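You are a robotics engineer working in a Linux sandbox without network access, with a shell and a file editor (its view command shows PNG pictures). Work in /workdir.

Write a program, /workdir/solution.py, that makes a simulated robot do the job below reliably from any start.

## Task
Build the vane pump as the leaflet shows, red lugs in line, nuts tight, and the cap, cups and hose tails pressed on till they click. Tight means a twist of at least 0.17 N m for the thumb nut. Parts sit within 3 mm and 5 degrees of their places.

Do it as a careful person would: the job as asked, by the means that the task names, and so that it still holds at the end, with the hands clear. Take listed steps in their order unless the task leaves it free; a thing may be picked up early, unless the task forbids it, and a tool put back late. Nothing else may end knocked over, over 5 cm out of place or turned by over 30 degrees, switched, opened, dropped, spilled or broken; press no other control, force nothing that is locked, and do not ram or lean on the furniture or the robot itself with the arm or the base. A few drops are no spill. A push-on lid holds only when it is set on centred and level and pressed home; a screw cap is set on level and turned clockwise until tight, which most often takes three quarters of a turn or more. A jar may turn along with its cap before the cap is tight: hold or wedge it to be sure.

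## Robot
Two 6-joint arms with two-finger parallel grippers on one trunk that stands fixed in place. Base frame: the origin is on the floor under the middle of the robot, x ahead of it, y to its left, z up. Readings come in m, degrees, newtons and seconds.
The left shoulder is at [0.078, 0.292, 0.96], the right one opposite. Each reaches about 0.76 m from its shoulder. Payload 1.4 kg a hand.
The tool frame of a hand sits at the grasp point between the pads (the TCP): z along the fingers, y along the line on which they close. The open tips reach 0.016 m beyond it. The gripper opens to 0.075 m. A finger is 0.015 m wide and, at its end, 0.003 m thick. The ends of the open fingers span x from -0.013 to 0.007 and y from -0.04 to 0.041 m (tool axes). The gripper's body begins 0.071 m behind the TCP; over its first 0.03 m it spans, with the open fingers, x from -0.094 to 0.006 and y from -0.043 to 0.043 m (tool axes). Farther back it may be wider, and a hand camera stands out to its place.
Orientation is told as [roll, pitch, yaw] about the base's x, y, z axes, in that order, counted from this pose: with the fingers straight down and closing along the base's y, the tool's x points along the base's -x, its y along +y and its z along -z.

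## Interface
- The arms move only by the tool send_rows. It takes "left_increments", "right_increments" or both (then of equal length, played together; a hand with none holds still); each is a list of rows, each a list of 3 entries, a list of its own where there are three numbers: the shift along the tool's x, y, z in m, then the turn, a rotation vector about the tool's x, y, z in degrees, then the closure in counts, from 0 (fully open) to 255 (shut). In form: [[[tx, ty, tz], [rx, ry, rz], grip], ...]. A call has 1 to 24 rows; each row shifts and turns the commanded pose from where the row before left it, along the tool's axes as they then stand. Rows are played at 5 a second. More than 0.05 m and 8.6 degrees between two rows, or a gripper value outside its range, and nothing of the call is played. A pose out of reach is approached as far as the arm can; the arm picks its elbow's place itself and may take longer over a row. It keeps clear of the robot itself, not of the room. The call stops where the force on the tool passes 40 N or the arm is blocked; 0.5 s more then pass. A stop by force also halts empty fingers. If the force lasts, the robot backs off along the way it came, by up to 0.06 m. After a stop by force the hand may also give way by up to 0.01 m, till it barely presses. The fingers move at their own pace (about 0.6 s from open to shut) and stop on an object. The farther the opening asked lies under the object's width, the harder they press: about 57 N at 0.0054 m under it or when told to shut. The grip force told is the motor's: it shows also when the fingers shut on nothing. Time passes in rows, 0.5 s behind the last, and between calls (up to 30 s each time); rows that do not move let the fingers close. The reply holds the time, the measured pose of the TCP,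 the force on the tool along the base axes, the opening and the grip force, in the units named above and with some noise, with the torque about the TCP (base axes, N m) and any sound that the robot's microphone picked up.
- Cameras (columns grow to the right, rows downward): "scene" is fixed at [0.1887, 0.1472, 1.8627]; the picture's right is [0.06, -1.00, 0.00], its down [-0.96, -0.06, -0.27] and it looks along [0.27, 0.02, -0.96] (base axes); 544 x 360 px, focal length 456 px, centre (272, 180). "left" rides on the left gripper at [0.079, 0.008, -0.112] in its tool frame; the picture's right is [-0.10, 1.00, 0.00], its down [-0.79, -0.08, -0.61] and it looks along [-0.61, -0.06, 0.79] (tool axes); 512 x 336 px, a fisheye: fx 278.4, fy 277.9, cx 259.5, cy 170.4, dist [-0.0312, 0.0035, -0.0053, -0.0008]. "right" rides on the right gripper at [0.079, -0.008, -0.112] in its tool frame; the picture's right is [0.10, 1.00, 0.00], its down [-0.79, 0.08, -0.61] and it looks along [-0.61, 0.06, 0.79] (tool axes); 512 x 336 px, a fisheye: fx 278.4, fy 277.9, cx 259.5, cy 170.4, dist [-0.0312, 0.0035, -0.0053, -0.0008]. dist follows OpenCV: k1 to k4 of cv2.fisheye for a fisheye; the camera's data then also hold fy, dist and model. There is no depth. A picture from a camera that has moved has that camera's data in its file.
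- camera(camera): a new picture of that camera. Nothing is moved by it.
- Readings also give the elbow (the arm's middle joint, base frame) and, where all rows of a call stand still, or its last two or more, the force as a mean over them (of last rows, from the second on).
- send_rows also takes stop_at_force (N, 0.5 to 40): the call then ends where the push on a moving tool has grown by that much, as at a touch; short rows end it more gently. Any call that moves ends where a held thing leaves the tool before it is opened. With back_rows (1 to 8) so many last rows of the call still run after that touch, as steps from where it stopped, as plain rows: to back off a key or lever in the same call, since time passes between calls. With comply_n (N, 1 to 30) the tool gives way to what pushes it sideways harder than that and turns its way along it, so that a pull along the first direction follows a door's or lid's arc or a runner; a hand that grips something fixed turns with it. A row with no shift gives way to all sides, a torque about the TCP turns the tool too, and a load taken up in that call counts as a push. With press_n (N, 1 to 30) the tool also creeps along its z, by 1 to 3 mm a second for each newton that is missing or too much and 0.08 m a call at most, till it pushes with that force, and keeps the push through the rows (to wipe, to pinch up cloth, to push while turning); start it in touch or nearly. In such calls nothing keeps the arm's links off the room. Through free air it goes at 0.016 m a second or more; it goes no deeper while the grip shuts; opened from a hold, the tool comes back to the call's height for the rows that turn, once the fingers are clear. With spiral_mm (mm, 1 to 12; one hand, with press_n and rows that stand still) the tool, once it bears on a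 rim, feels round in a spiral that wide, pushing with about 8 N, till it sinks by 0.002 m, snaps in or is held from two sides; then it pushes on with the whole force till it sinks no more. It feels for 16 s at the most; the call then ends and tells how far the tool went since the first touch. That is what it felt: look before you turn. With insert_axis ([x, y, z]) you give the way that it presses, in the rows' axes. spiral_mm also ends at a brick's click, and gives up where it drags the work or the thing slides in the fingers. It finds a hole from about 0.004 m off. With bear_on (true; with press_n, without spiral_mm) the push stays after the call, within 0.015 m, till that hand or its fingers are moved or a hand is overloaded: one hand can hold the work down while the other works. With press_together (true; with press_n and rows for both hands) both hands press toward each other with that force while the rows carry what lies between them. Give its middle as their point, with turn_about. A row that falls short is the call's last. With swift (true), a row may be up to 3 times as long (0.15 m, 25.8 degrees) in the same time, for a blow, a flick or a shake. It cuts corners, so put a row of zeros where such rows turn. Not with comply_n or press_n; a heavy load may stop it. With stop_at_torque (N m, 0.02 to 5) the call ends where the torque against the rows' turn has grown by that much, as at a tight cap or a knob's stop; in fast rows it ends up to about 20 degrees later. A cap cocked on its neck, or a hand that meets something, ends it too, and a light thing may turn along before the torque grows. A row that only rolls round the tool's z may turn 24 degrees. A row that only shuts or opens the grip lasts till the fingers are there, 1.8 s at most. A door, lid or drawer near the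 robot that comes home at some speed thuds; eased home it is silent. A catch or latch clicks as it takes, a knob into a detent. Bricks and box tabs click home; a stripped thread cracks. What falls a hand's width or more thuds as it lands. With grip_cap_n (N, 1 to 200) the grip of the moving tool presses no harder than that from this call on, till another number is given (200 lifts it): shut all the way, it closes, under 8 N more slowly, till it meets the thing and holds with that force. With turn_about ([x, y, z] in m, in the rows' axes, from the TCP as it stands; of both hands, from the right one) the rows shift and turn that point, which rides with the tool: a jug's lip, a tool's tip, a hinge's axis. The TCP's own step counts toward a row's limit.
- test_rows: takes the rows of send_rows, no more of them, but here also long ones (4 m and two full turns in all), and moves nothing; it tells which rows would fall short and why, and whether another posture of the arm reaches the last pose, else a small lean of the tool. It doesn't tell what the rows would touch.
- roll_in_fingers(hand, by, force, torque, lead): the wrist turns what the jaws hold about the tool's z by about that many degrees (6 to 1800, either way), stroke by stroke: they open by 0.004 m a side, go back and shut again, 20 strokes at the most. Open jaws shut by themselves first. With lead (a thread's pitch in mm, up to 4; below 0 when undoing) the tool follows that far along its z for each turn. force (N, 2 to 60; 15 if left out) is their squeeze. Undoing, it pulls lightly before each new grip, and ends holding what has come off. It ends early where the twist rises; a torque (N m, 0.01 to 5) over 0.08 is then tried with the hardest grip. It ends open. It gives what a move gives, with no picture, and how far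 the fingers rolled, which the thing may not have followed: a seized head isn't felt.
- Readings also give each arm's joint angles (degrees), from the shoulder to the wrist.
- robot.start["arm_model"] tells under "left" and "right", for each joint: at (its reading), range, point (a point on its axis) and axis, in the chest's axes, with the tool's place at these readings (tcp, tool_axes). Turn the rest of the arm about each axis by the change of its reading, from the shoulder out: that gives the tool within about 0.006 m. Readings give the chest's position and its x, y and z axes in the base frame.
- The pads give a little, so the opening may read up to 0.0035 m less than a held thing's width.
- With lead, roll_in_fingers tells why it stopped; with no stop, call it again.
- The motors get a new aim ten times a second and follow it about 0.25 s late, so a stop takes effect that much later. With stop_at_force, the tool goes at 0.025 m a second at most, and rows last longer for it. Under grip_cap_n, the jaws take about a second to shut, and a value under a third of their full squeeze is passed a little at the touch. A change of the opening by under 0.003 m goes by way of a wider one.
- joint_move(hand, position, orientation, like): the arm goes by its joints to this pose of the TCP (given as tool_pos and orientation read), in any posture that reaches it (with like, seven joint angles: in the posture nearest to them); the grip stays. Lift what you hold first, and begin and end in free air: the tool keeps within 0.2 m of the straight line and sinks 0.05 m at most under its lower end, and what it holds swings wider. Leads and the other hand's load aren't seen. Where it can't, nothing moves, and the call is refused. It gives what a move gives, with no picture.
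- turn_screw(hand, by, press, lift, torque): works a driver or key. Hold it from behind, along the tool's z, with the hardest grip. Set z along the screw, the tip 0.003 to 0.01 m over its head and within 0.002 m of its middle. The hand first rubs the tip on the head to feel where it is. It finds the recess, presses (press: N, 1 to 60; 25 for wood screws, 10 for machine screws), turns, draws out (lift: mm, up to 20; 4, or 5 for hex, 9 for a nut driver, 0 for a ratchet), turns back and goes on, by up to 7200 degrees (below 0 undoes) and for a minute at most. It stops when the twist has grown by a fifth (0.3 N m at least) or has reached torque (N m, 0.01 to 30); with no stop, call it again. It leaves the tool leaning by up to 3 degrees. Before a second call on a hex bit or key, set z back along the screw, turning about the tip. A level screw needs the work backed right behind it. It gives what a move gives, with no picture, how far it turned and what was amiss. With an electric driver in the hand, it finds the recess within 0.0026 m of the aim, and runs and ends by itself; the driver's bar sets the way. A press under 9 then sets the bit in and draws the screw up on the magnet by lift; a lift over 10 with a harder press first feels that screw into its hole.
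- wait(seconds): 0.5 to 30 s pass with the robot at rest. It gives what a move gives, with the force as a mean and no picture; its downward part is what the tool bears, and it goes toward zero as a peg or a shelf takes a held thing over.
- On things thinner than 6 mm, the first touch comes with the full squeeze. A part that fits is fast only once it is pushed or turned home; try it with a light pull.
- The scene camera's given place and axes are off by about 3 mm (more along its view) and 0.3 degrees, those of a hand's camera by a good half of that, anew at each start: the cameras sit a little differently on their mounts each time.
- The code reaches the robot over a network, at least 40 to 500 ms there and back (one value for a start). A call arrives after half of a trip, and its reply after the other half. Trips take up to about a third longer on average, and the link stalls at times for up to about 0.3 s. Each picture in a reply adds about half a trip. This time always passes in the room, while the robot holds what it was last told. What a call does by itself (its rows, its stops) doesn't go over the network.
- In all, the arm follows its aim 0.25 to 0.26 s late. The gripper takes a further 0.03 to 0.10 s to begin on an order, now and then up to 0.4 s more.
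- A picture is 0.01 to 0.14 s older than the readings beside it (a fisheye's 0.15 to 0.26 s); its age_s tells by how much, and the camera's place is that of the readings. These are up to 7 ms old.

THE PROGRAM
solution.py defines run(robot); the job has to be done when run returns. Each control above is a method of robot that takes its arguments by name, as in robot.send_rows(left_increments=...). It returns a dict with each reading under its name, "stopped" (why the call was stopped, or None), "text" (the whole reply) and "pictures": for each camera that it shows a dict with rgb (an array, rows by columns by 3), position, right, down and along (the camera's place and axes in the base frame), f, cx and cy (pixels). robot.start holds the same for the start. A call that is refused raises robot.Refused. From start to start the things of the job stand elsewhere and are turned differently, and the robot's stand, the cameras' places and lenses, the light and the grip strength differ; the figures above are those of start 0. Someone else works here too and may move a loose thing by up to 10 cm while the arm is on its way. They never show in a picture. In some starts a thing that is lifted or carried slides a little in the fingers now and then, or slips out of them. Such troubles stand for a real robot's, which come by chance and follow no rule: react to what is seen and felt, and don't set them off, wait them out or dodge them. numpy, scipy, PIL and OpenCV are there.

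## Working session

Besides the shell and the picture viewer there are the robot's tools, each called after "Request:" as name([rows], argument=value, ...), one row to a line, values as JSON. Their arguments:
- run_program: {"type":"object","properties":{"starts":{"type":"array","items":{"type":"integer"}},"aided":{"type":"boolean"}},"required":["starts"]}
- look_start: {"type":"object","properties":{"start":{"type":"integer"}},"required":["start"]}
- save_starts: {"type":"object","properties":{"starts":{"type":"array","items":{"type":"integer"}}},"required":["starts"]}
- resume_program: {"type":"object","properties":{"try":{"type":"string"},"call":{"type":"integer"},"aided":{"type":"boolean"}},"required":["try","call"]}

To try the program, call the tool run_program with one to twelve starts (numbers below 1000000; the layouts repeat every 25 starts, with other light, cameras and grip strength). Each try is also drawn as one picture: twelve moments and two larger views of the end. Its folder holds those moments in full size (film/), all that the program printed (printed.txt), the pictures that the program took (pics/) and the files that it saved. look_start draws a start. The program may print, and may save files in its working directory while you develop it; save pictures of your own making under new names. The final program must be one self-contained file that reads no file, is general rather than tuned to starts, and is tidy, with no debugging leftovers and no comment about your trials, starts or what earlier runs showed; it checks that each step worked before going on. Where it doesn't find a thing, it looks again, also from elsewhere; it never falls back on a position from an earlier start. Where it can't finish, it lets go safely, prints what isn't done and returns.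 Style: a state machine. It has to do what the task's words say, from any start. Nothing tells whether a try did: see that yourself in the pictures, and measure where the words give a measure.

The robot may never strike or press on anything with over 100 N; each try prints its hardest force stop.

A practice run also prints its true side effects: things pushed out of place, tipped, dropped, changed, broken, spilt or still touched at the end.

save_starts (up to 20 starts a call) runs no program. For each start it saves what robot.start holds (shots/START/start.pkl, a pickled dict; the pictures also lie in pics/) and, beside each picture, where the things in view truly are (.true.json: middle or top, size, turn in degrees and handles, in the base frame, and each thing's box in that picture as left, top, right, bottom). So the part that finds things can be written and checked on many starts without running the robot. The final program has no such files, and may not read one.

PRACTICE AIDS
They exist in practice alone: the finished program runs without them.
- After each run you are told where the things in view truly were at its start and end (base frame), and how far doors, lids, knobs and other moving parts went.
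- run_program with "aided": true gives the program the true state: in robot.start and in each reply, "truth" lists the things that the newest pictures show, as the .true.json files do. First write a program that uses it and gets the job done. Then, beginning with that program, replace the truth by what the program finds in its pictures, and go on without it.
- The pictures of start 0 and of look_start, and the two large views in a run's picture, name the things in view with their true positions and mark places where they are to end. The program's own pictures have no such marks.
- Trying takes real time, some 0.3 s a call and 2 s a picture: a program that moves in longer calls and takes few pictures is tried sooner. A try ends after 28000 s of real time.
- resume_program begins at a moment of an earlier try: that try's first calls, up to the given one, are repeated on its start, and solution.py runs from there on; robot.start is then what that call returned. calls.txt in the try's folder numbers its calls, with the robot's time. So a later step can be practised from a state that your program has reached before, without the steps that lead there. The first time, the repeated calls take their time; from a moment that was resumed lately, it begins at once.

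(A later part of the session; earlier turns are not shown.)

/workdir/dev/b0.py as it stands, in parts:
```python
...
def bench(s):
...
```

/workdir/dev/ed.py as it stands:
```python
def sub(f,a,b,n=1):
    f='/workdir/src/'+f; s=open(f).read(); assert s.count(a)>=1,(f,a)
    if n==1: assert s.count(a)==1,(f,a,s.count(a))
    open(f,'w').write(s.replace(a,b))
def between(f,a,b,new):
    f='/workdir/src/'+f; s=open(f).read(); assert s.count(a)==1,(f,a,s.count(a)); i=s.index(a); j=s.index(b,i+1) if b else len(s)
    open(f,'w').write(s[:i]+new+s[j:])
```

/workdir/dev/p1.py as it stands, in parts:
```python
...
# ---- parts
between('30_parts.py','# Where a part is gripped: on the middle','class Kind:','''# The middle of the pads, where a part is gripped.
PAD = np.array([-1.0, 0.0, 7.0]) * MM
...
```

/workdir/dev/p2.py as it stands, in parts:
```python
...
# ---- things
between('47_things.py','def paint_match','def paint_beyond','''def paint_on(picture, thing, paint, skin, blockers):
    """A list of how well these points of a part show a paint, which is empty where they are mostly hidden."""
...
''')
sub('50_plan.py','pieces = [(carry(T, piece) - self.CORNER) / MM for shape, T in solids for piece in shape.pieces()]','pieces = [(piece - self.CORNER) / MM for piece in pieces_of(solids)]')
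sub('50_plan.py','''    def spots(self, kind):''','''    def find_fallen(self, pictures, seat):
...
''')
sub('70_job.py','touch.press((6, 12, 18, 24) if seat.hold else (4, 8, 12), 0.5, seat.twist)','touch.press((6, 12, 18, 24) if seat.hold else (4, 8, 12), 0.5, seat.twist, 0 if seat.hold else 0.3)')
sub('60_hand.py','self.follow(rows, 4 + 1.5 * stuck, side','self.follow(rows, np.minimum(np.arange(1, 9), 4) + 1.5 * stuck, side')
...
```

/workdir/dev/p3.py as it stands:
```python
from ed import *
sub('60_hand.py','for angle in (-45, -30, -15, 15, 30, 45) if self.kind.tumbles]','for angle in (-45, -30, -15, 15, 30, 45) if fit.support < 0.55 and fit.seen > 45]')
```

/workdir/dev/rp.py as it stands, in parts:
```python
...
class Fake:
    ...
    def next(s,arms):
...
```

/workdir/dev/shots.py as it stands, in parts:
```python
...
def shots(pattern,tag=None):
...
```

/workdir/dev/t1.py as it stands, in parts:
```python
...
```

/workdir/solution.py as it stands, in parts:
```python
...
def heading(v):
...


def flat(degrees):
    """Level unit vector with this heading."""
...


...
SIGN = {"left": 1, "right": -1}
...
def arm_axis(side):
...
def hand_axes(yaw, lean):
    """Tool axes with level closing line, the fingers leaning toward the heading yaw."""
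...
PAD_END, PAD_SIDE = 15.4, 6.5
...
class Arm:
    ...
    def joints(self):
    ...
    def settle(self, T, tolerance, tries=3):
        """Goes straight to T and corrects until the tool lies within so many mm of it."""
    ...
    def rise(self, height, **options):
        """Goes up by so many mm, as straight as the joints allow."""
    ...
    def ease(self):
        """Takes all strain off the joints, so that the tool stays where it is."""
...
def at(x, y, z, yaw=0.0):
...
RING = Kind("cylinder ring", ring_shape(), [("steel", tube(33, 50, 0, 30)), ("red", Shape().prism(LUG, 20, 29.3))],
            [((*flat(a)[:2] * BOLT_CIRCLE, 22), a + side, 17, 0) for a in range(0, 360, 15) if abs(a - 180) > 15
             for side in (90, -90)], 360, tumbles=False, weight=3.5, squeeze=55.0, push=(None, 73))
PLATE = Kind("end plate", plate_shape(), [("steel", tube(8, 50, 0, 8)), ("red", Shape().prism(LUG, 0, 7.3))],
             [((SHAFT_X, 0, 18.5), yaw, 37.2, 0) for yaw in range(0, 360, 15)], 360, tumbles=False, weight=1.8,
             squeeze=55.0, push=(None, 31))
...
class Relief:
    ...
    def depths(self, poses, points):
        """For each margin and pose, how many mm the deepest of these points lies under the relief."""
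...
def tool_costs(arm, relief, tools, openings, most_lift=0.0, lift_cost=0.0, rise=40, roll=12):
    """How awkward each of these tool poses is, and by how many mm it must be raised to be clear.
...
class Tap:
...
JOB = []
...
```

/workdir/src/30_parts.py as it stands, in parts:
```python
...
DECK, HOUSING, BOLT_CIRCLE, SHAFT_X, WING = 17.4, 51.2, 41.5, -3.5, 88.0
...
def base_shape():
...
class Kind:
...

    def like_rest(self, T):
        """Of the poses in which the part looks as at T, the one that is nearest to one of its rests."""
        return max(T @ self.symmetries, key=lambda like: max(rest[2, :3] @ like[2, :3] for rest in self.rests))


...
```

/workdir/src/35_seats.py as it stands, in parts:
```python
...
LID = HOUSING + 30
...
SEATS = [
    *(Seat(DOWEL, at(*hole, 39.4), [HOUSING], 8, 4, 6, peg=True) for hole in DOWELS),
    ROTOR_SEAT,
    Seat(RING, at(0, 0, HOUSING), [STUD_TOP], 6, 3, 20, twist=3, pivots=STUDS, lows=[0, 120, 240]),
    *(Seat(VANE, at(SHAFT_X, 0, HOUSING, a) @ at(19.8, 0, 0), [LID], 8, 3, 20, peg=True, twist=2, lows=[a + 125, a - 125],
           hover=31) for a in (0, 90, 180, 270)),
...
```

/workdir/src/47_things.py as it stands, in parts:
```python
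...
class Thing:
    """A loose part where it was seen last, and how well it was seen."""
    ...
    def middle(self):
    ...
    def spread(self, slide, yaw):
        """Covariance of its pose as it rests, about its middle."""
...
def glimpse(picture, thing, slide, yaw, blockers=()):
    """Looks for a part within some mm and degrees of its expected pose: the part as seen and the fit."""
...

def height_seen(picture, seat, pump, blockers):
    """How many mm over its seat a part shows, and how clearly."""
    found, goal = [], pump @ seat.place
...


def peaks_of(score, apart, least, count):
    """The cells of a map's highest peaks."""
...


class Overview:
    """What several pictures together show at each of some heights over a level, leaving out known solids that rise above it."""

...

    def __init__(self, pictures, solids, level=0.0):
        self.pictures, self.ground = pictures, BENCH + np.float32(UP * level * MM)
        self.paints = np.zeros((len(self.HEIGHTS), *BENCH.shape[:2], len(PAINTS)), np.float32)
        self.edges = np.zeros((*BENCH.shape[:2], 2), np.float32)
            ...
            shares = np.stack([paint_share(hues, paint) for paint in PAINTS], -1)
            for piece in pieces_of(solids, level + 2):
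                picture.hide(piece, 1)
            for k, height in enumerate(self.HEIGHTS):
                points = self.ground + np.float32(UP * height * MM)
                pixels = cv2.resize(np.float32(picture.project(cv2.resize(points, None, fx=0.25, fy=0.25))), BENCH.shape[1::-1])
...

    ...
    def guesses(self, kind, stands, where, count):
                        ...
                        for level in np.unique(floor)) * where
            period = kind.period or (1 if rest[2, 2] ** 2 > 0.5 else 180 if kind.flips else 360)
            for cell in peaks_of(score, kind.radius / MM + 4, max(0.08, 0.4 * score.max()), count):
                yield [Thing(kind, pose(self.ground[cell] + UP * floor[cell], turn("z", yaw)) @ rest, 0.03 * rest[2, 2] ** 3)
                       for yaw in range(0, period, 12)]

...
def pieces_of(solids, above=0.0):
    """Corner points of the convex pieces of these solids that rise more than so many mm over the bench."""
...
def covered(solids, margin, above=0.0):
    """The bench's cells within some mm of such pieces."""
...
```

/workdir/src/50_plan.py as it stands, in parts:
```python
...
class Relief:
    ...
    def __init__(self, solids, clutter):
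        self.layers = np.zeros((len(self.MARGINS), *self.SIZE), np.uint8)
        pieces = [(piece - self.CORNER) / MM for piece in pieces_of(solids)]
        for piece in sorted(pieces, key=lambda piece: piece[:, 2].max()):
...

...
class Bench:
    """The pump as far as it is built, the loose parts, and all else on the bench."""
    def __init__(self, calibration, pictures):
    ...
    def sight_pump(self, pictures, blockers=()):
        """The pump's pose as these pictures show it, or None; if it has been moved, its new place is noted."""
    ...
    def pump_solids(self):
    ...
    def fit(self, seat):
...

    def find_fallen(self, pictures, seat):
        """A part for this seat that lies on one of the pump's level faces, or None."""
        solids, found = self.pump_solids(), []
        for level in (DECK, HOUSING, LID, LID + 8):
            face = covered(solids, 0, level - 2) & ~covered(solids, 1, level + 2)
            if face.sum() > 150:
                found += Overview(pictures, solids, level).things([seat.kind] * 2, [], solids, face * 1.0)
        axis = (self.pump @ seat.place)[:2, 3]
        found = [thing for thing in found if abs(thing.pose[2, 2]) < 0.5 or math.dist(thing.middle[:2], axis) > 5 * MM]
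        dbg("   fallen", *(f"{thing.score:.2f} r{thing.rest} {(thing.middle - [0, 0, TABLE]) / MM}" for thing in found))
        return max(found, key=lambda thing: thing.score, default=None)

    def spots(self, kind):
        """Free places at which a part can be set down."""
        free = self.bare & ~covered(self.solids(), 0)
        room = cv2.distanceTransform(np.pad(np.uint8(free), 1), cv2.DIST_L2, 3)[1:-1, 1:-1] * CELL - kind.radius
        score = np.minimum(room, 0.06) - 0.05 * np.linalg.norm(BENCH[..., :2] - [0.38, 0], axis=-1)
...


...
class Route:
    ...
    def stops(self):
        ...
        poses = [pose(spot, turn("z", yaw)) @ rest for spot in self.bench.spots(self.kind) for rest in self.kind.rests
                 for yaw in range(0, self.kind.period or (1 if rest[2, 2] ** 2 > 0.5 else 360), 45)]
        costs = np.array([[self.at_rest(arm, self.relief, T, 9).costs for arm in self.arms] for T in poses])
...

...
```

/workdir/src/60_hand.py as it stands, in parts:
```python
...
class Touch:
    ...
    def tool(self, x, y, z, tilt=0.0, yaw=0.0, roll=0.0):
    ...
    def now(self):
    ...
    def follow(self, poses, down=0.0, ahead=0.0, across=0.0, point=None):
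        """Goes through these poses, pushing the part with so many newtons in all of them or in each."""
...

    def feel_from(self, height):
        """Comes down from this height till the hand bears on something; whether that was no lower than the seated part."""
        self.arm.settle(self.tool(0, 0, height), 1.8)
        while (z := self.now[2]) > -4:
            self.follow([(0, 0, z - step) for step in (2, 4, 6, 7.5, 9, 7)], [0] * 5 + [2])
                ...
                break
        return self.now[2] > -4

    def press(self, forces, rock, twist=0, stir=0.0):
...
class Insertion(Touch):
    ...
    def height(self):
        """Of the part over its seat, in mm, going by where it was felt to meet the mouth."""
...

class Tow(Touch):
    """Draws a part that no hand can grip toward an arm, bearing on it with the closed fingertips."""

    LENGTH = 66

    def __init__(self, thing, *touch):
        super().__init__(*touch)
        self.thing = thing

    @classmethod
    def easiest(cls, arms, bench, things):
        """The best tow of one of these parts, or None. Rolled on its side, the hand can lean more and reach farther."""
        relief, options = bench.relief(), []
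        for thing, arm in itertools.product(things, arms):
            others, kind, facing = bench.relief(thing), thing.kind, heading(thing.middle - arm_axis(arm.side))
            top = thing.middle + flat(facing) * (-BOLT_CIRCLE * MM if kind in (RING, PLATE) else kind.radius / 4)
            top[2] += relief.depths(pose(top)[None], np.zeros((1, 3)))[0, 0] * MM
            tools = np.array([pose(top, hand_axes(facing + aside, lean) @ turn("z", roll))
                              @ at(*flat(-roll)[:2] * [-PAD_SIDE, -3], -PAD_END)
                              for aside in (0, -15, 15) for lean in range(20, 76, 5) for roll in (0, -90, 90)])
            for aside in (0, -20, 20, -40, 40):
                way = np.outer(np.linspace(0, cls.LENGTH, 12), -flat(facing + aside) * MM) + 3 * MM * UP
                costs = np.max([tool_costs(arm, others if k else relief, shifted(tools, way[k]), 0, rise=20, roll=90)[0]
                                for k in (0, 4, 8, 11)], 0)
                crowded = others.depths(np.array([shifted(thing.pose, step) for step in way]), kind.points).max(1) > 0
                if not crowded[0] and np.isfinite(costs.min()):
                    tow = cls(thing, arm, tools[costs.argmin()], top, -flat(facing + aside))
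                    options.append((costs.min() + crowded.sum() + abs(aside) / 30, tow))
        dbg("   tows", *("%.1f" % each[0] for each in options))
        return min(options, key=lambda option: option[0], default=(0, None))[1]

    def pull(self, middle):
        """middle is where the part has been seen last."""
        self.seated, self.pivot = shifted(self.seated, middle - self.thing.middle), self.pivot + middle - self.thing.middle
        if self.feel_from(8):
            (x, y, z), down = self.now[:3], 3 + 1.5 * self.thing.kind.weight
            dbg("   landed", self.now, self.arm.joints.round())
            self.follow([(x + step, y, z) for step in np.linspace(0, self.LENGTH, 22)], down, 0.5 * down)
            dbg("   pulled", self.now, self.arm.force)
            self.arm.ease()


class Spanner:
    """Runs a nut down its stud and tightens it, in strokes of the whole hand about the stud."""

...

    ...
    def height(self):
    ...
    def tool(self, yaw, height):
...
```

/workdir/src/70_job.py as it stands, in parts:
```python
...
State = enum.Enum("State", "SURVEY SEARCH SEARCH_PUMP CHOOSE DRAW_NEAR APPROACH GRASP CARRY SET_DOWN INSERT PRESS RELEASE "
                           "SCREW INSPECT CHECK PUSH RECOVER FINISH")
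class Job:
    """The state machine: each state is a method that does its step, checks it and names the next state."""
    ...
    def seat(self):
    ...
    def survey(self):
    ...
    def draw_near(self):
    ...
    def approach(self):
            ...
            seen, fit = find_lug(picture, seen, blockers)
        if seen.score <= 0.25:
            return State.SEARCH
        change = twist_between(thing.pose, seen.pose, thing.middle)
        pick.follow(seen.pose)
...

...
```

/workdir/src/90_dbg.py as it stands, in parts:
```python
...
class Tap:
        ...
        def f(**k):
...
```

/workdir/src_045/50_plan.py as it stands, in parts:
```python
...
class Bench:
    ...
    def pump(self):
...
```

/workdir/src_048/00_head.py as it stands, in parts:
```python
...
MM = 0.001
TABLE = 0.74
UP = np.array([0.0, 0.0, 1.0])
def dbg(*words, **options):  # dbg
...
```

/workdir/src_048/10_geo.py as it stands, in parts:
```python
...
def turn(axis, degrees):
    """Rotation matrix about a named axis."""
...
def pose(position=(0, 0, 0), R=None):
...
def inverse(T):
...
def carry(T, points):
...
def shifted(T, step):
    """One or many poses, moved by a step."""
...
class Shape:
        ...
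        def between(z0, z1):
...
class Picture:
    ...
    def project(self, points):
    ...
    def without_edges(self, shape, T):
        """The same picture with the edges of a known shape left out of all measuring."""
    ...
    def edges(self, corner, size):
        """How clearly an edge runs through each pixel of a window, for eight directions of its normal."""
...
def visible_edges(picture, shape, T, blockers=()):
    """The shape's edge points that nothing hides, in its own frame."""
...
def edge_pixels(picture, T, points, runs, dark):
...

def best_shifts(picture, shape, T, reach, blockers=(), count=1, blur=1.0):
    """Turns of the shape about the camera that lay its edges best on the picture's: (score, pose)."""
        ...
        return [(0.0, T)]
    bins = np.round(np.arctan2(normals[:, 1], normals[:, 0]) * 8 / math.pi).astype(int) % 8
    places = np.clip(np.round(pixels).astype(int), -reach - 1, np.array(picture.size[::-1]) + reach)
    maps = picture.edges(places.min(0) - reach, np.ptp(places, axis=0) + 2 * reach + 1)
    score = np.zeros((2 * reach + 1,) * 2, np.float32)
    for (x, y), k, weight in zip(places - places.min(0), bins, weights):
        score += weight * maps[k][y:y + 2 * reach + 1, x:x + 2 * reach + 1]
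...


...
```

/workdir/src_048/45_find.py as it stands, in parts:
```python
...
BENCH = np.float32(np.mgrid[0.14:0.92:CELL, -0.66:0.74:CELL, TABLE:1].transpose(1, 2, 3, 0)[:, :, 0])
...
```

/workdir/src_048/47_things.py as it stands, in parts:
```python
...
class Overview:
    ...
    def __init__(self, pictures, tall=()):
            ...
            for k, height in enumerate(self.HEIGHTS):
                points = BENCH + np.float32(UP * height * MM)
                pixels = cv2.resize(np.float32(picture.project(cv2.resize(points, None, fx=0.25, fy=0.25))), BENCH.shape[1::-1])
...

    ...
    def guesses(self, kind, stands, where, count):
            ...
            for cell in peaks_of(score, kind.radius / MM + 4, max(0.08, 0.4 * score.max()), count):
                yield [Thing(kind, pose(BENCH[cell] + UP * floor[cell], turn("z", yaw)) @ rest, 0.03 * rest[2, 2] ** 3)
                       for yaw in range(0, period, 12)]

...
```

```bash
cd /workdir/dev; cat > p4.py <<'EOF'
from ed import *
sub('47_things.py','''    """What several pictures together show at each of some heights over a level, leaving out known solids that rise above it."""''',
'''    """What several pictures together show at each of some heights over the bench, leaving out some known solids."""''')
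sub('47_things.py','''    def __init__(self, pictures, solids, level=0.0):
        self.pictures, self.ground = pictures, BENCH + np.float32(UP * level * MM)
''','''    def __init__(self, pictures, solids):
        self.pictures = pictures
''')
sub('47_things.py','pieces_of(solids, level + 2)','pieces_of(solids)')
sub('47_things.py','points = self.ground + np.float32(UP * height * MM)','points = BENCH + np.float32(UP * height * MM)')
sub('47_things.py','pose(self.ground[cell] + UP * floor[cell]','pose(BENCH[cell] + UP * floor[cell]')
sub('47_things.py','''            period = kind.period or (1 if rest[2, 2] ** 2 > 0.5 else 180 if kind.flips else 360)
''','')
sub('47_things.py','for yaw in range(0, period, 12)]','for yaw in kind.yaws(rest, 12)]')
sub('30_parts.py','''    def like_rest(self, T):''','''    def yaws(self, rest, step):
        """The headings in which it looks different as it rests in this way."""
        return range(0, self.period or (1 if rest[2, 2] ** 2 > 0.5 else 180 if self.flips else 360), step)

    def like_rest(self, T):''')
sub('50_plan.py','for yaw in range(0, self.kind.period or (1 if rest[2, 2] ** 2 > 0.5 else 360), 45)]','for yaw in self.kind.yaws(rest, 45)]')
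sub('10_geo.py','''    bins = np.round(np.arctan2(normals[:, 1], normals[:, 0]) * 8 / math.pi).astype(int) % 8
''','')
sub('10_geo.py','zip(places - places.min(0), bins, weights)','zip(places - places.min(0), eighths(normals), weights)')
sub('10_geo.py','''def best_shifts(''','''def eighths(normals):
    return np.round(np.arctan2(normals[:, 1], normals[:, 0]) * 8 / math.pi).astype(int) % 8


def best_shifts(''')
sub('47_things.py','''def peaks_of(''','''def find_by_edges(pictures, kind, places, blockers):
    """Parts of a kind that may rest at some of these places, found by their edges alone, the likeliest first."""
    maps = [np.array([cv2.GaussianBlur(cv2.dilate(edges, None), (0, 0), 1) for edges in picture.edges((0, 0), picture.size[::-1])])
            for picture in pictures]

    def votes(picture, edges, T, steps):
        points, runs, dark, weights = (column[::2] for column in visible_edges(picture, kind.shape, T))
        x, y = np.round(picture.project(carry(T, points)[:, None] + steps)).astype(int).T
        bins = eighths(edge_pixels(picture, T, points, runs, dark)[1])
        return edges[bins, y.clip(0, picture.size[0] - 1), x.clip(0, picture.size[1] - 1)] @ weights / weights.sum()

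    guesses, found, tiles = [], [], np.unique(places // 0.05, axis=0, return_inverse=True)[1].ravel()
    for tile, rest in itertools.product((places[tiles == k] for k in np.unique(tiles)), kind.rests):
        turns = [pose(tile.mean(0), turn("z", yaw)) @ rest for yaw in kind.yaws(rest, 15)]
        scores = np.array([[votes(*view, T, tile - tile.mean(0)) for T in turns] for view in zip(pictures, maps)])
        scores = np.sort(scores, 0)[-3:].mean(0)
        best, place = np.unravel_index(scores.argmax(), scores.shape)
        guesses.append((scores.max(), Thing(kind, shifted(turns[best], tile[place] - tile.mean(0)))))
    for _, guess in sorted(guesses, key=lambda guess: -guess[0])[:8]:
        seen = [glimpse(picture, guess, 1.5, 5, blockers) for picture in pictures]
        seen = sorted((thing for thing, fit in seen if fit.seen > 15), key=lambda thing: -thing.score)[:3]
        found += [Thing(kind, thing.pose, sum(each.score for each in seen) / 3) for thing in seen[:1]]
        dbg("     guess %.2f -> %.2f" % (_, sum(each.score for each in seen) / 3), guess.rest, (guess.middle - [0, 0, TABLE]) / MM)
    return sorted(found, key=lambda thing: -thing.score)


def peaks_of(''')
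between('50_plan.py','    def find_fallen','    def spots','''    def find_fallen(self, pictures, seat):
        """A part for this seat that lies on one of the pump's level faces, or None."""
        solids, views = self.pump_solids(), []
        for picture in map(copy.copy, pictures):
            if (seen := self.sight_pump([picture])) is not None:
                picture.eye = self.pump @ inverse(seen) @ picture.eye
                views.append(picture.without_edges(self.pump_shape, self.pump))
        places = np.concatenate([BENCH[covered(solids, 0, level - 2) & ~covered(solids, 1, level + 2)] + UP * level * MM
                                 for level in (DECK, HOUSING, LID, LID + 8)])
        for thing in find_by_edges(views, seat.kind, places, solids) if views else ():
            in_seat = abs(thing.pose[2, 2]) > 0.5 and math.dist(thing.middle[:2], (self.pump @ seat.place)[:2, 3]) < 5 * MM
            if thing.score > 0.45 and not in_seat:
                return thing
        return None

''')
EOF
python p4.py; python build.py; cat > t5.py <<'EOF'
from shots import *
import time,sol,itertools
class Cal:
    def doubt(s,p): return spread([.3]*3,[1.2]*3)
for run in sys.argv[1:]:
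  ds=[d for d in shots('049_start'+run)]
  name={'10':'blue hose tail','13':'dowel pin','3':'thumb nut','5':'felt filter','8':'dowel pin','9':'carbon vane','11':'ball bearing','15':'filter cup'}[run]
  groups=[list(g) for k,g in itertools.groupby(ds,key=lambda d:d['tag']) if k=='fallen']; groups=[g[i:i+6] for g in groups for i in range(0,len(g),6)]
  for g in groups[:1]+groups[1:][-1:]:
    B=Bench.__new__(Bench); B.pump=g[0]['pump']; B.fitted=[]; B.pump_shape=base_shape(); B.calibration=Cal(); t0=time.time()
    th=B.find_fallen([d['p'] for d in g],next(s for s in SEATS if s.kind.name==name))
    tr=[t for d in g for t in d['truth'] if t['name']==name and t['centre'][2]>.76 and math.dist(t['centre'][:2],B.pump[:2,3])<.13]
    print(run,name,len(g),'found',th and (round(th.score,2),th.rest,th.middle*1e3),'truth',tr and (tr[0]['centre'],tr[0]['tilt']),'%.1fs'%(time.time()-t0))
EOF
python t5.py 10 3 5 8 | grep -v pump > /tmp/a.txt & python t5.py 13 9 11 15 | grep -v pump > /tmp/b.txt; wait; cat /tmp/a.txt /tmp/b.txt | awk '/guess/{n++; if(n>5) next} !/guess/{n=0} {print}'
```

```text
2643 lines
     guess 0.58 -> 0.59 0 [432.5  17.5  38.9]
     guess 0.50 -> 0.52 1 [432.5  15.   38.9]
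     guess 0.29 -> 0.18 2 [447.4  11.9  27.2]
     guess 0.28 -> 0.11 2 [390.   -2.5  27.2]
     guess 0.28 -> 0.12 2 [390.   -5.   27.2]
10 blue hose tail 6 found (0.59, 0, array([433. ,  16.9, 778.7])) truth ([0.433, 0.019, 0.779], 0) 8.9s
     guess 0.51 -> 0.55 2 [398.1 157.6  27.2]
     guess 0.43 -> 0.52 2 [400.6 160.1  27.2]
     guess 0.32 -> 0.08 2 [398.1 145.1  27.2]
     guess 0.29 -> 0.15 2 [400.6 145.1  27.2]
     guess 0.28 -> 0.00 1 [465.  185.   72.7]
10 blue hose tail 6 found (0.55, 2, array([398.2, 159.2, 766.8])) truth ([0.397, 0.161, 0.768], 90) 11.3s
     guess 0.74 -> 0.70 0 [432.5  22.5  29.2]
     guess 0.47 -> 0.26 1 [432.5  20.   29.2]
     guess 0.38 -> 0.37 2 [440.5  28.2  28.2]
     guess 0.33 -> 0.00 2 [ 401.3 -140.    28.2]
     guess 0.32 -> 0.00 2 [ 392.5 -143.7   28.2]
3 thumb nut 6 found (0.7, 0, array([432.5,  22.3, 768.3])) truth ([0.43, 0.021, 0.77], 0) 7.1s
     guess 0.72 -> 0.84 0 [ 427.5 -132.5   30.2]
     guess 0.39 -> 0.45 1 [ 429.8 -132.6   28.3]
     guess 0.33 -> 0.07 0 [ 467.5 -145.    64. ]
     guess 0.31 -> 0.02 1 [ 402.3 -149.9   28.3]
     guess 0.31 -> 0.02 1 [ 392.4 -142.3   28.3]
5 felt filter 6 found (0.84, 0, array([ 427.3, -132.5,  770.2])) truth ([0.426, -0.134, 0.771], 0) 3.6s
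     guess 0.48 -> 0.10 1 [392.5 -92.5  21.3]
     guess 0.42 -> 0.45 0 [485.   60.   31.4]
     guess 0.39 -> 0.10 1 [392.5  82.5  21.3]
     guess 0.36 -> 0.10 1 [ 392.5 -100.    21.3]
     guess 0.34 -> 0.09 0 [387.5 -97.5  31.4]
8 dowel pin 6 found (0.45, 0, array([484.5,  59.3, 771. ])) truth ([0.486, 0.059, 0.772], 0) 3.5s
     guess 0.50 -> 0.69 0 [427.5  97.5  65.2]
     guess 0.50 -> 0.69 0 [427.5 100.   65.2]
     guess 0.47 -> 0.11 1 [395.    7.5  21.3]
     guess 0.37 -> 0.20 1 [395.  182.5  21.3]
     guess 0.36 -> 0.12 0 [392.5   2.5  31.4]
13 dowel pin 6 found (0.69, 0, array([428.7,  98.3, 805.7])) truth ([0.427, 0.1, 0.806], 0) 3.7s
     guess 0.51 -> 0.62 0 [427.5  97.5  65.2]
     guess 0.50 -> 0.60 0 [430.  100.   65.2]
     guess 0.46 -> 0.12 1 [395.    7.5  21.3]
     guess 0.36 -> 0.10 1 [395.   -2.5  21.3]
     guess 0.36 -> 0.16 1 [395.  180.   21.3]
13 dowel pin 6 found (0.62, 0, array([427.5,  98.8, 805. ])) truth ([0.427, 0.1, 0.806], 0) 3.8s
     guess 0.69 -> 0.79 0 [420.  112.5  31.9]
     guess 0.42 -> 0.32 2 [427.5 115.   25.8]
     guess 0.41 -> 0.09 2 [392.5 -45.   25.8]
     guess 0.39 -> 0.05 1 [392.5 -45.   19.8]
     guess 0.39 -> 0.16 1 [425.  120.   19.8]
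9 carbon vane 6 found (0.79, 0, array([419.9, 112.9, 771.6])) truth ([0.42, 0.115, 0.773], 0) 8.1s
     guess 0.79 -> 0.74 0 [420.  182.5  21.6]
     guess 0.30 -> 0.02 0 [397.5 182.5  21.6]
     guess 0.29 -> 0.07 0 [392.5   7.5  21.6]
     guess 0.24 -> 0.00 0 [490.  192.5  21.6]
     guess 0.24 -> 0.08 0 [400.    7.5  21.6]
11 ball bearing 6 found (0.74, 0, array([420.8, 181.7, 760.9])) truth ([0.42, 0.183, 0.762], 0) 1.6s
     guess 0.63 -> 0.52 0 [425.   25.   37.9]
     guess 0.58 -> 0.53 1 [425.   25.   37.9]
     guess 0.39 -> 0.34 2 [429.1  24.1  34.8]
     guess 0.25 -> 0.03 2 [461.2   9.7  34.8]
     guess 0.24 -> 0.01 2 [ 408.7 -142.5   34.8]
15 filter cup 6 found (0.53, 1, array([426.4,  23.5, 776.3])) truth [] 10.3s
```

```bash
cd /workdir/dev; cat > p5.py <<'EOF'
from ed import *
sub('50_plan.py','if thing.score > 0.45 and not in_seat','if thing.score > 0.35 and not in_seat')
sub('47_things.py','found += [Thing(kind, thing.pose, sum(each.score for each in seen) / 3) for thing in seen[:1]]','found += [Thing(kind, thing.pose, sum(each.score for each in seen) / 3 + 0.03 * thing.pose[2, 2] ** 3) for thing in seen[:1]]')
EOF
python p5.py; python build.py; cat > t6.py <<'EOF'
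from shots import *
import time,collections
res=collections.defaultdict(list); t0=time.time()
def alts(picture,thing,blockers=()):
    kind=thing.kind; floor=carry(thing.pose,kind.points)[:,2].min(); out=[]
    for k,rest in enumerate(kind.rests):
        if k==thing.rest: continue
        turns=[pose(R=turn('z',yaw))@rest for yaw in kind.yaws(rest,12)]
        turns=[Thing(kind,shifted(T,(thing.middle-carry(T,kind.middle))*[1,1,0]+UP*floor)) for T in turns]
        turns.sort(key=lambda t:-best_shifts(picture,*t.solid,14,blockers)[0][0])
        out+=[glimpse(picture,t,4,5,blockers)[0] for t in turns[:2]]
    return max(out,key=lambda t:t.score)
for d in shots(sys.argv[1],'hover'):
    kind=d['seat'].kind
    if not kind.tumbles: continue
    p=d['p']; th=Thing(kind,d['poses'][0]); s=glimpse(p,th,2,3)[0]; a=alts(p,s)
    res[kind.name].append((a.score-s.score,s.score,s.rest,a.rest,d['f'][18:]))
for k,v in res.items():
    v.sort(); print(k,len(v),'min own %.2f'%min(x[1] for x in v),['%.2f(%.2f r%d>%d %s)'%x for x in v[-3:]])
print(time.time()-t0)
EOF
python t6.py '048_start5*' > /tmp/a.txt & python t6.py '048_start[67]*' > /tmp/b.txt; wait; cat /tmp/a.txt /tmp/b.txt
```

```text
2643 lines
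dowel pin 16 min own 0.33 ['-0.31(0.49 r0>1 start53/s005.pkl)', '-0.30(0.33 r0>1 start51/s000.pkl)', '-0.24(0.44 r0>1 start50/s000.pkl)']
carbon vane 27 min own 0.52 ['-0.03(0.61 r0>2 start51/s036.pkl)', '-0.03(0.59 r0>2 start50/s033.pkl)', '-0.03(0.85 r0>2 start53/s029.pkl)']
thumb nut 16 min own 0.53 ['-0.35(0.76 r0>2 start50/s053.pkl)', '-0.31(0.72 r0>2 start56/s060.pkl)', '-0.16(0.53 r2>0 start50/s064.pkl)']
bearing cap 5 min own 0.49 ['-0.27(0.51 r0>1 start53/s075.pkl)', '-0.25(0.49 r0>2 start57/s072.pkl)', '-0.25(0.56 r0>2 start58/s086.pkl)']
felt filter 10 min own 0.66 ['-0.41(0.76 r0>1 start50/s085.pkl)', '-0.40(0.75 r0>1 start53/s080.pkl)', '-0.38(0.75 r0>1 start58/s091.pkl)']
filter cup 10 min own 0.48 ['-0.16(0.58 r0>1 start58/s106.pkl)', '-0.12(0.58 r0>1 start53/s090.pkl)', '-0.07(0.56 r0>1 start53/s095.pkl)']
blue hose tail 6 min own 0.51 ['-0.21(0.51 r0>1 start56/s110.pkl)', '-0.20(0.59 r0>1 start58/s111.pkl)', '-0.12(0.54 r0>1 start53/s100.pkl)']
red hose tail 10 min own 0.28 ['0.28(0.35 r0>2 start58/s126.pkl)', '0.31(0.28 r0>2 start58/s124.pkl)', '0.35(0.31 r0>2 start58/s123.pkl)']
23.21316146850586
dowel pin 14 min own 0.11 ['0.13(0.15 r0>1 start62/s001.pkl)', '0.25(0.11 r0>1 start62/s000.pkl)', '0.33(0.11 r0>1 start62/s002.pkl)']
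carbon vane 21 min own 0.52 ['-0.04(0.58 r0>2 start64/s020.pkl)', '-0.02(0.62 r0>2 start72/s029.pkl)', '-0.01(0.52 r0>2 start73/s040.pkl)']
thumb nut 23 min own 0.53 ['-0.32(0.54 r1>2 start73/s075.pkl)', '-0.29(0.53 r1>0 start73/s067.pkl)', '-0.26(0.66 r0>2 start73/s055.pkl)']
bearing cap 4 min own 0.51 ['-0.35(0.58 r0>2 start66/s074.pkl)', '-0.28(0.51 r0>1 start72/s072.pkl)', '-0.25(0.53 r0>2 start64/s068.pkl)']
felt filter 9 min own 0.00 ['-0.37(0.63 r0>1 start66/s079.pkl)', '-0.27(0.47 r0>1 start66/s088.pkl)', '0.00(0.00 r0>1 start66/s084.pkl)']
filter cup 7 min own 0.43 ['-0.22(0.43 r0>2 start64/s083.pkl)', '-0.08(0.59 r0>1 start62/s092.pkl)', '-0.08(0.58 r0>1 start62/s088.pkl)']
blue hose tail 3 min own 0.56 ['-0.28(0.68 r0>1 start64/s093.pkl)', '-0.26(0.64 r0>1 start72/s097.pkl)', '-0.20(0.56 r0>1 start62/s102.pkl)']
red hose tail 7 min own 0.11 ['-0.18(0.49 r0>1 start64/s100.pkl)', '-0.01(0.41 r0>1 start62/s107.pkl)', '0.44(0.11 r0>2 start62/s114.pkl)']
19.34209632873535
```

```bash
cd /workdir/dev; cat > p6.py <<'EOF'
from ed import *
sub('47_things.py','''def height_seen(''','''def find_tumbled(picture, thing, blockers):
    """Like a glimpse at a part whose place is known, but which may rest in any of its ways."""
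    kind, floor, found = thing.kind, carry(thing.pose, thing.kind.points)[:, 2].min(), []
    for rest in kind.rests:
        turns = [pose(UP * floor, turn("z", yaw)) @ rest for yaw in kind.yaws(rest, 12)]
        turns = [Thing(kind, shifted(T, (thing.middle - carry(T, kind.middle)) * [1, 1, 0])) for T in turns]
        turns.sort(key=lambda each: -best_shifts(picture, *each.solid, 14, blockers)[0][0])
        found += [glimpse(picture, each, 4, 5, blockers) for each in turns[:2]]
    return max(found, key=lambda entry: entry[0].score)


def height_seen(''')
sub('70_job.py','''        if seen.score <= 0.25:
            return State.SEARCH
''','''        elif seen.score < 0.42 and thing.kind.tumbles:
            other = find_tumbled(picture, thing, blockers)[0]
            dbg("   tumbled? %.2f rest %d" % (other.score, other.rest))
            if other.score > max(seen.score + 0.15, 0.42):
                thing.pose = other.pose
                return State.CHOOSE
        if seen.score <= 0.25:
            return State.SEARCH
''')
sub('60_hand.py','''    def feel_from(self, height):
        """Comes down from this height till the hand bears on something; whether that was no lower than the seated part."""
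        self.arm.settle(self.tool(0, 0, height), 1.8)
        while (z := self.now[2]) > -4:''','''    def feel_from(self, height, lowest=-4):
        """Comes down from this height till the hand bears on something; whether that was over the lowest height."""
        self.arm.settle(self.tool(0, 0, height), 1.8)
        while (z := self.now[2]) > lowest:''')
sub('60_hand.py','return self.now[2] > -4\n','return self.now[2] > lowest\n')
between('60_hand.py','class Tow(Touch):','class Spanner:','''class Tow(Touch):
    """Draws a part that no hand can grip toward an arm, with the closed fingertips hooked over an upper edge."""

    LENGTH = 60

    def __init__(self, thing, *touch):
        super().__init__(*touch)
        self.thing = thing

    @classmethod
    def easiest(cls, arms, bench, things):
        """The best tow of one of these parts, or None. Rolled on its side, the hand can lean more and reach farther."""
        relief, options = bench.relief(), []
        slants = np.array(list(itertools.product((0, -15, 15), range(20, 76, 5), (0, -90, 90))))
        for thing, arm in itertools.product(things, arms):
            others, points = bench.relief(thing), carry(thing.pose, thing.kind.points)
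            crest, facing = points[points[:, 2] > points[:, 2].max() - 0.5 * MM], heading(thing.middle - arm_axis(arm.side))
            for rank, beyond in enumerate({RING: [-76], PLATE: [-25]}.get(thing.kind, [5, -5])):
                top = crest.mean(0) + flat(facing) * (((crest - crest.mean(0)) @ flat(facing)).max() + beyond * MM)
                tools = np.array([pose(top, hand_axes(facing + aside, lean) @ turn("z", roll))
                                  @ at(*flat(-roll)[:2] * [-PAD_SIDE, -3], -PAD_END) for aside, lean, roll in slants])
                costs = tool_costs(arm, relief, shifted(tools, 3 * MM * UP), 0, rise=20, roll=90)[0] + slants[:, 1] / 15
                for aside in (0, -20, 20, -40, 40):
                    way = np.outer(np.linspace(0, cls.LENGTH, 7), -flat(facing + aside) * MM)
                    totals = costs + np.max([tool_costs(arm, others, shifted(tools, step - 4 * MM * UP), 0, rise=20, roll=90)[0]
                                             for step in way[2::2]], 0)
                    crowded = others.depths(shifted([thing.pose] * len(way), way + 3 * MM * UP), thing.kind.points).max(1) > 0
                    if not crowded[0] and np.isfinite(totals.min()):
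                        tow = cls(thing, arm, tools[totals.argmin()], top, -flat(facing + aside))
                        options.append((totals.min() + crowded.sum() + abs(aside) / 30 + 3 * rank, tow))
        dbg("   tows", *("%.1f" % each[0] for each in options))
        return min(options, key=lambda option: option[0], default=(0, None))[1]

    def pull(self, middle):
        """middle is where the part has been seen last."""
        step = (middle - self.thing.middle) * [1, 1, 0]
        self.seated, self.pivot = shifted(self.seated, step), self.pivot + step
        if self.feel_from(8, -10):
            (x, y, z), down = self.now[:3], 2.5 + self.thing.kind.weight
            dbg("   landed", self.now, self.arm.joints.round())
            self.follow([(x + way, y, z) for way in np.linspace(0, self.LENGTH, 22)], down, 0.7 * down)
            dbg("   pulled", self.now, self.arm.force)
            self.arm.ease()


''')
EOF
python p6.py; python build.py; python t1.py
cat > x4.py <<'EOF'

# experiment: tow the farthest part of a kind
PLAN = {51: ['end plate', 'ball bearing'], 66: ['felt filter', 'bearing cap'], 62: ['ball bearing', 'cylinder ring'], 54: ['thumb nut', 'end plate']}
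import os
def run(robot):
    out = sys.stdout; sys.stdout = open('log.txt', 'w', buffering=1); t = time.time()
    job = Job(Tap(robot)); JOB.append(job); job.survey()
    for name in PLAN[int(os.getcwd().split('start')[-1])]:
        far = max((th for th in job.bench.things if th.kind.name == name), key=lambda th: min(math.dist(th.middle[:2], arm_axis(s)[:2]) for s in SIGN))
        job.tow = Tow.easiest(job.arms, job.bench, [far])
        if job.tow is None: print(name, 'no tow', file=out); continue
        try: job.draw_near()
        except Interrupted as e: print(e, file=out); job.arm.rise(40)
        job.arm.picture(); tr = min((t for t in job.robot.truth if t['name'] == name), key=lambda t: math.dist(t['centre'], far.middle), default=None)
        print(name, 'lean %.0f' % math.degrees(math.acos(-job.tow.seated[2, 2])), tr and ((np.array(tr['centre']) - far.middle) * 1e3, tr['tilt']), file=out)
        if tr: far.pose = shifted(far.pose, (np.array(tr['centre']) - far.middle) * [1, 1, 0])
    print('calls', job.robot.n, 'real %.0f' % (time.time() - t), file=out); sys.stdout = out
EOF
cat x4.py >> ../solution.py
```

```text
2663 lines
   tows 5.7 6.4 6.4 7.0 7.1
1 end plate [792.36 324.96 750.45] left q [-7. 83. 39. -1. 85. 89.] lean 54.99999999999999 way -178.04809999962 top [789.38 324.26 760.3 ] 0.2s low 20.761296930306482
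   tows 18.2 8.7 22.6 8.9 19.3 20.3 10.7 21.5 10.8
16 felt filter [ 774.82 -422.08  753.04] right q [-14.  89.  40. -18.  87.  91.] lean 70.0 way -169.6919747188223 top [ 790.46 -424.68  765.79] 0.2s low 13.907130051273198
   tows 8.8 9.5 10.0 8.6 8.6 8.6 9.2 9.9 11.5 12.8
12 ball bearing [ 757.13 -185.32  744.83] right q [ 10.  79.  42.  11.  80. -99.] lean 45.0 way -170.65840571084107 top [ 766.94 -183.81  748.98] 0.2s low 9.547895268840145
   tows 16.1 19.3 15.7 12.1 13.4 12.9 10.2 10.9
22 thumb nut [676.3   15.46 751.11] right q [ 28.  78.  41.  18.  80. -99.] lean 45.0 way -132.8943068514939 top [681.54  17.92 762.91] 0.3s low 23.47613020524042
   tows 9.3 10.2 9.1 14.5
16 dowel pin [643.5  -40.18 753.68] right q [17. 73. 46. 24. 77. 75.] lean 40.00000000000001 way -115.99745214017072 top [651.63 -36.63 767.68] 0.3s low 28.289027309504668
   tows
1 filter cup none [0.68 0.11 0.74]
```

```bash
cd /workdir && ls && ls runs | tail -8 && wc -l src/*.py solution.py && cat dev/x4.py
```

```text
dev
pics
runs
shots
solution.py
src
src_041
src_045
src_048
start0
truths.py
v
049_start3
049_start5
049_start51
049_start54
049_start66
049_start73
049_start8
049_start9
    20 src/00_head.py
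   436 src/10_geo.py
   376 src/20_arm.py
   188 src/30_parts.py
    38 src/35_seats.py
    96 src/40_cal.py
    74 src/45_find.py
   289 src/47_things.py
   292 src/50_plan.py
   381 src/60_hand.py
   426 src/70_job.py
    47 src/90_dbg.py
  2680 solution.py
  5343 total

# experiment: tow the farthest part of a kind
PLAN = {51: ['end plate', 'ball bearing'], 66: ['felt filter', 'bearing cap'], 62: ['ball bearing', 'cylinder ring'], 54: ['thumb nut', 'end plate']}
import os
def run(robot):
    out = sys.stdout; sys.stdout = open('log.txt', 'w', buffering=1); t = time.time()
    job = Job(Tap(robot)); JOB.append(job); job.survey()
    for name in PLAN[int(os.getcwd().split('start')[-1])]:
        far = max((th for th in job.bench.things if th.kind.name == name), key=lambda th: min(math.dist(th.middle[:2], arm_axis(s)[:2]) for s in SIGN))
        job.tow = Tow.easiest(job.arms, job.bench, [far])
        if job.tow is None: print(name, 'no tow', file=out); continue
        try: job.draw_near()
        except Interrupted as e: print(e, file=out); job.arm.rise(40)
        job.arm.picture(); tr = min((t for t in job.robot.truth if t['name'] == name), key=lambda t: math.dist(t['centre'], far.middle), default=None)
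        print(name, 'lean %.0f' % math.degrees(math.acos(-job.tow.seated[2, 2])), tr and ((np.array(tr['centre']) - far.middle) * 1e3, tr['tilt']), file=out)
        if tr: far.pose = shifted(far.pose, (np.array(tr['centre']) - far.middle) * [1, 1, 0])
    print('calls', job.robot.n, 'real %.0f' % (time.time() - t), file=out); sys.stdout = out
```

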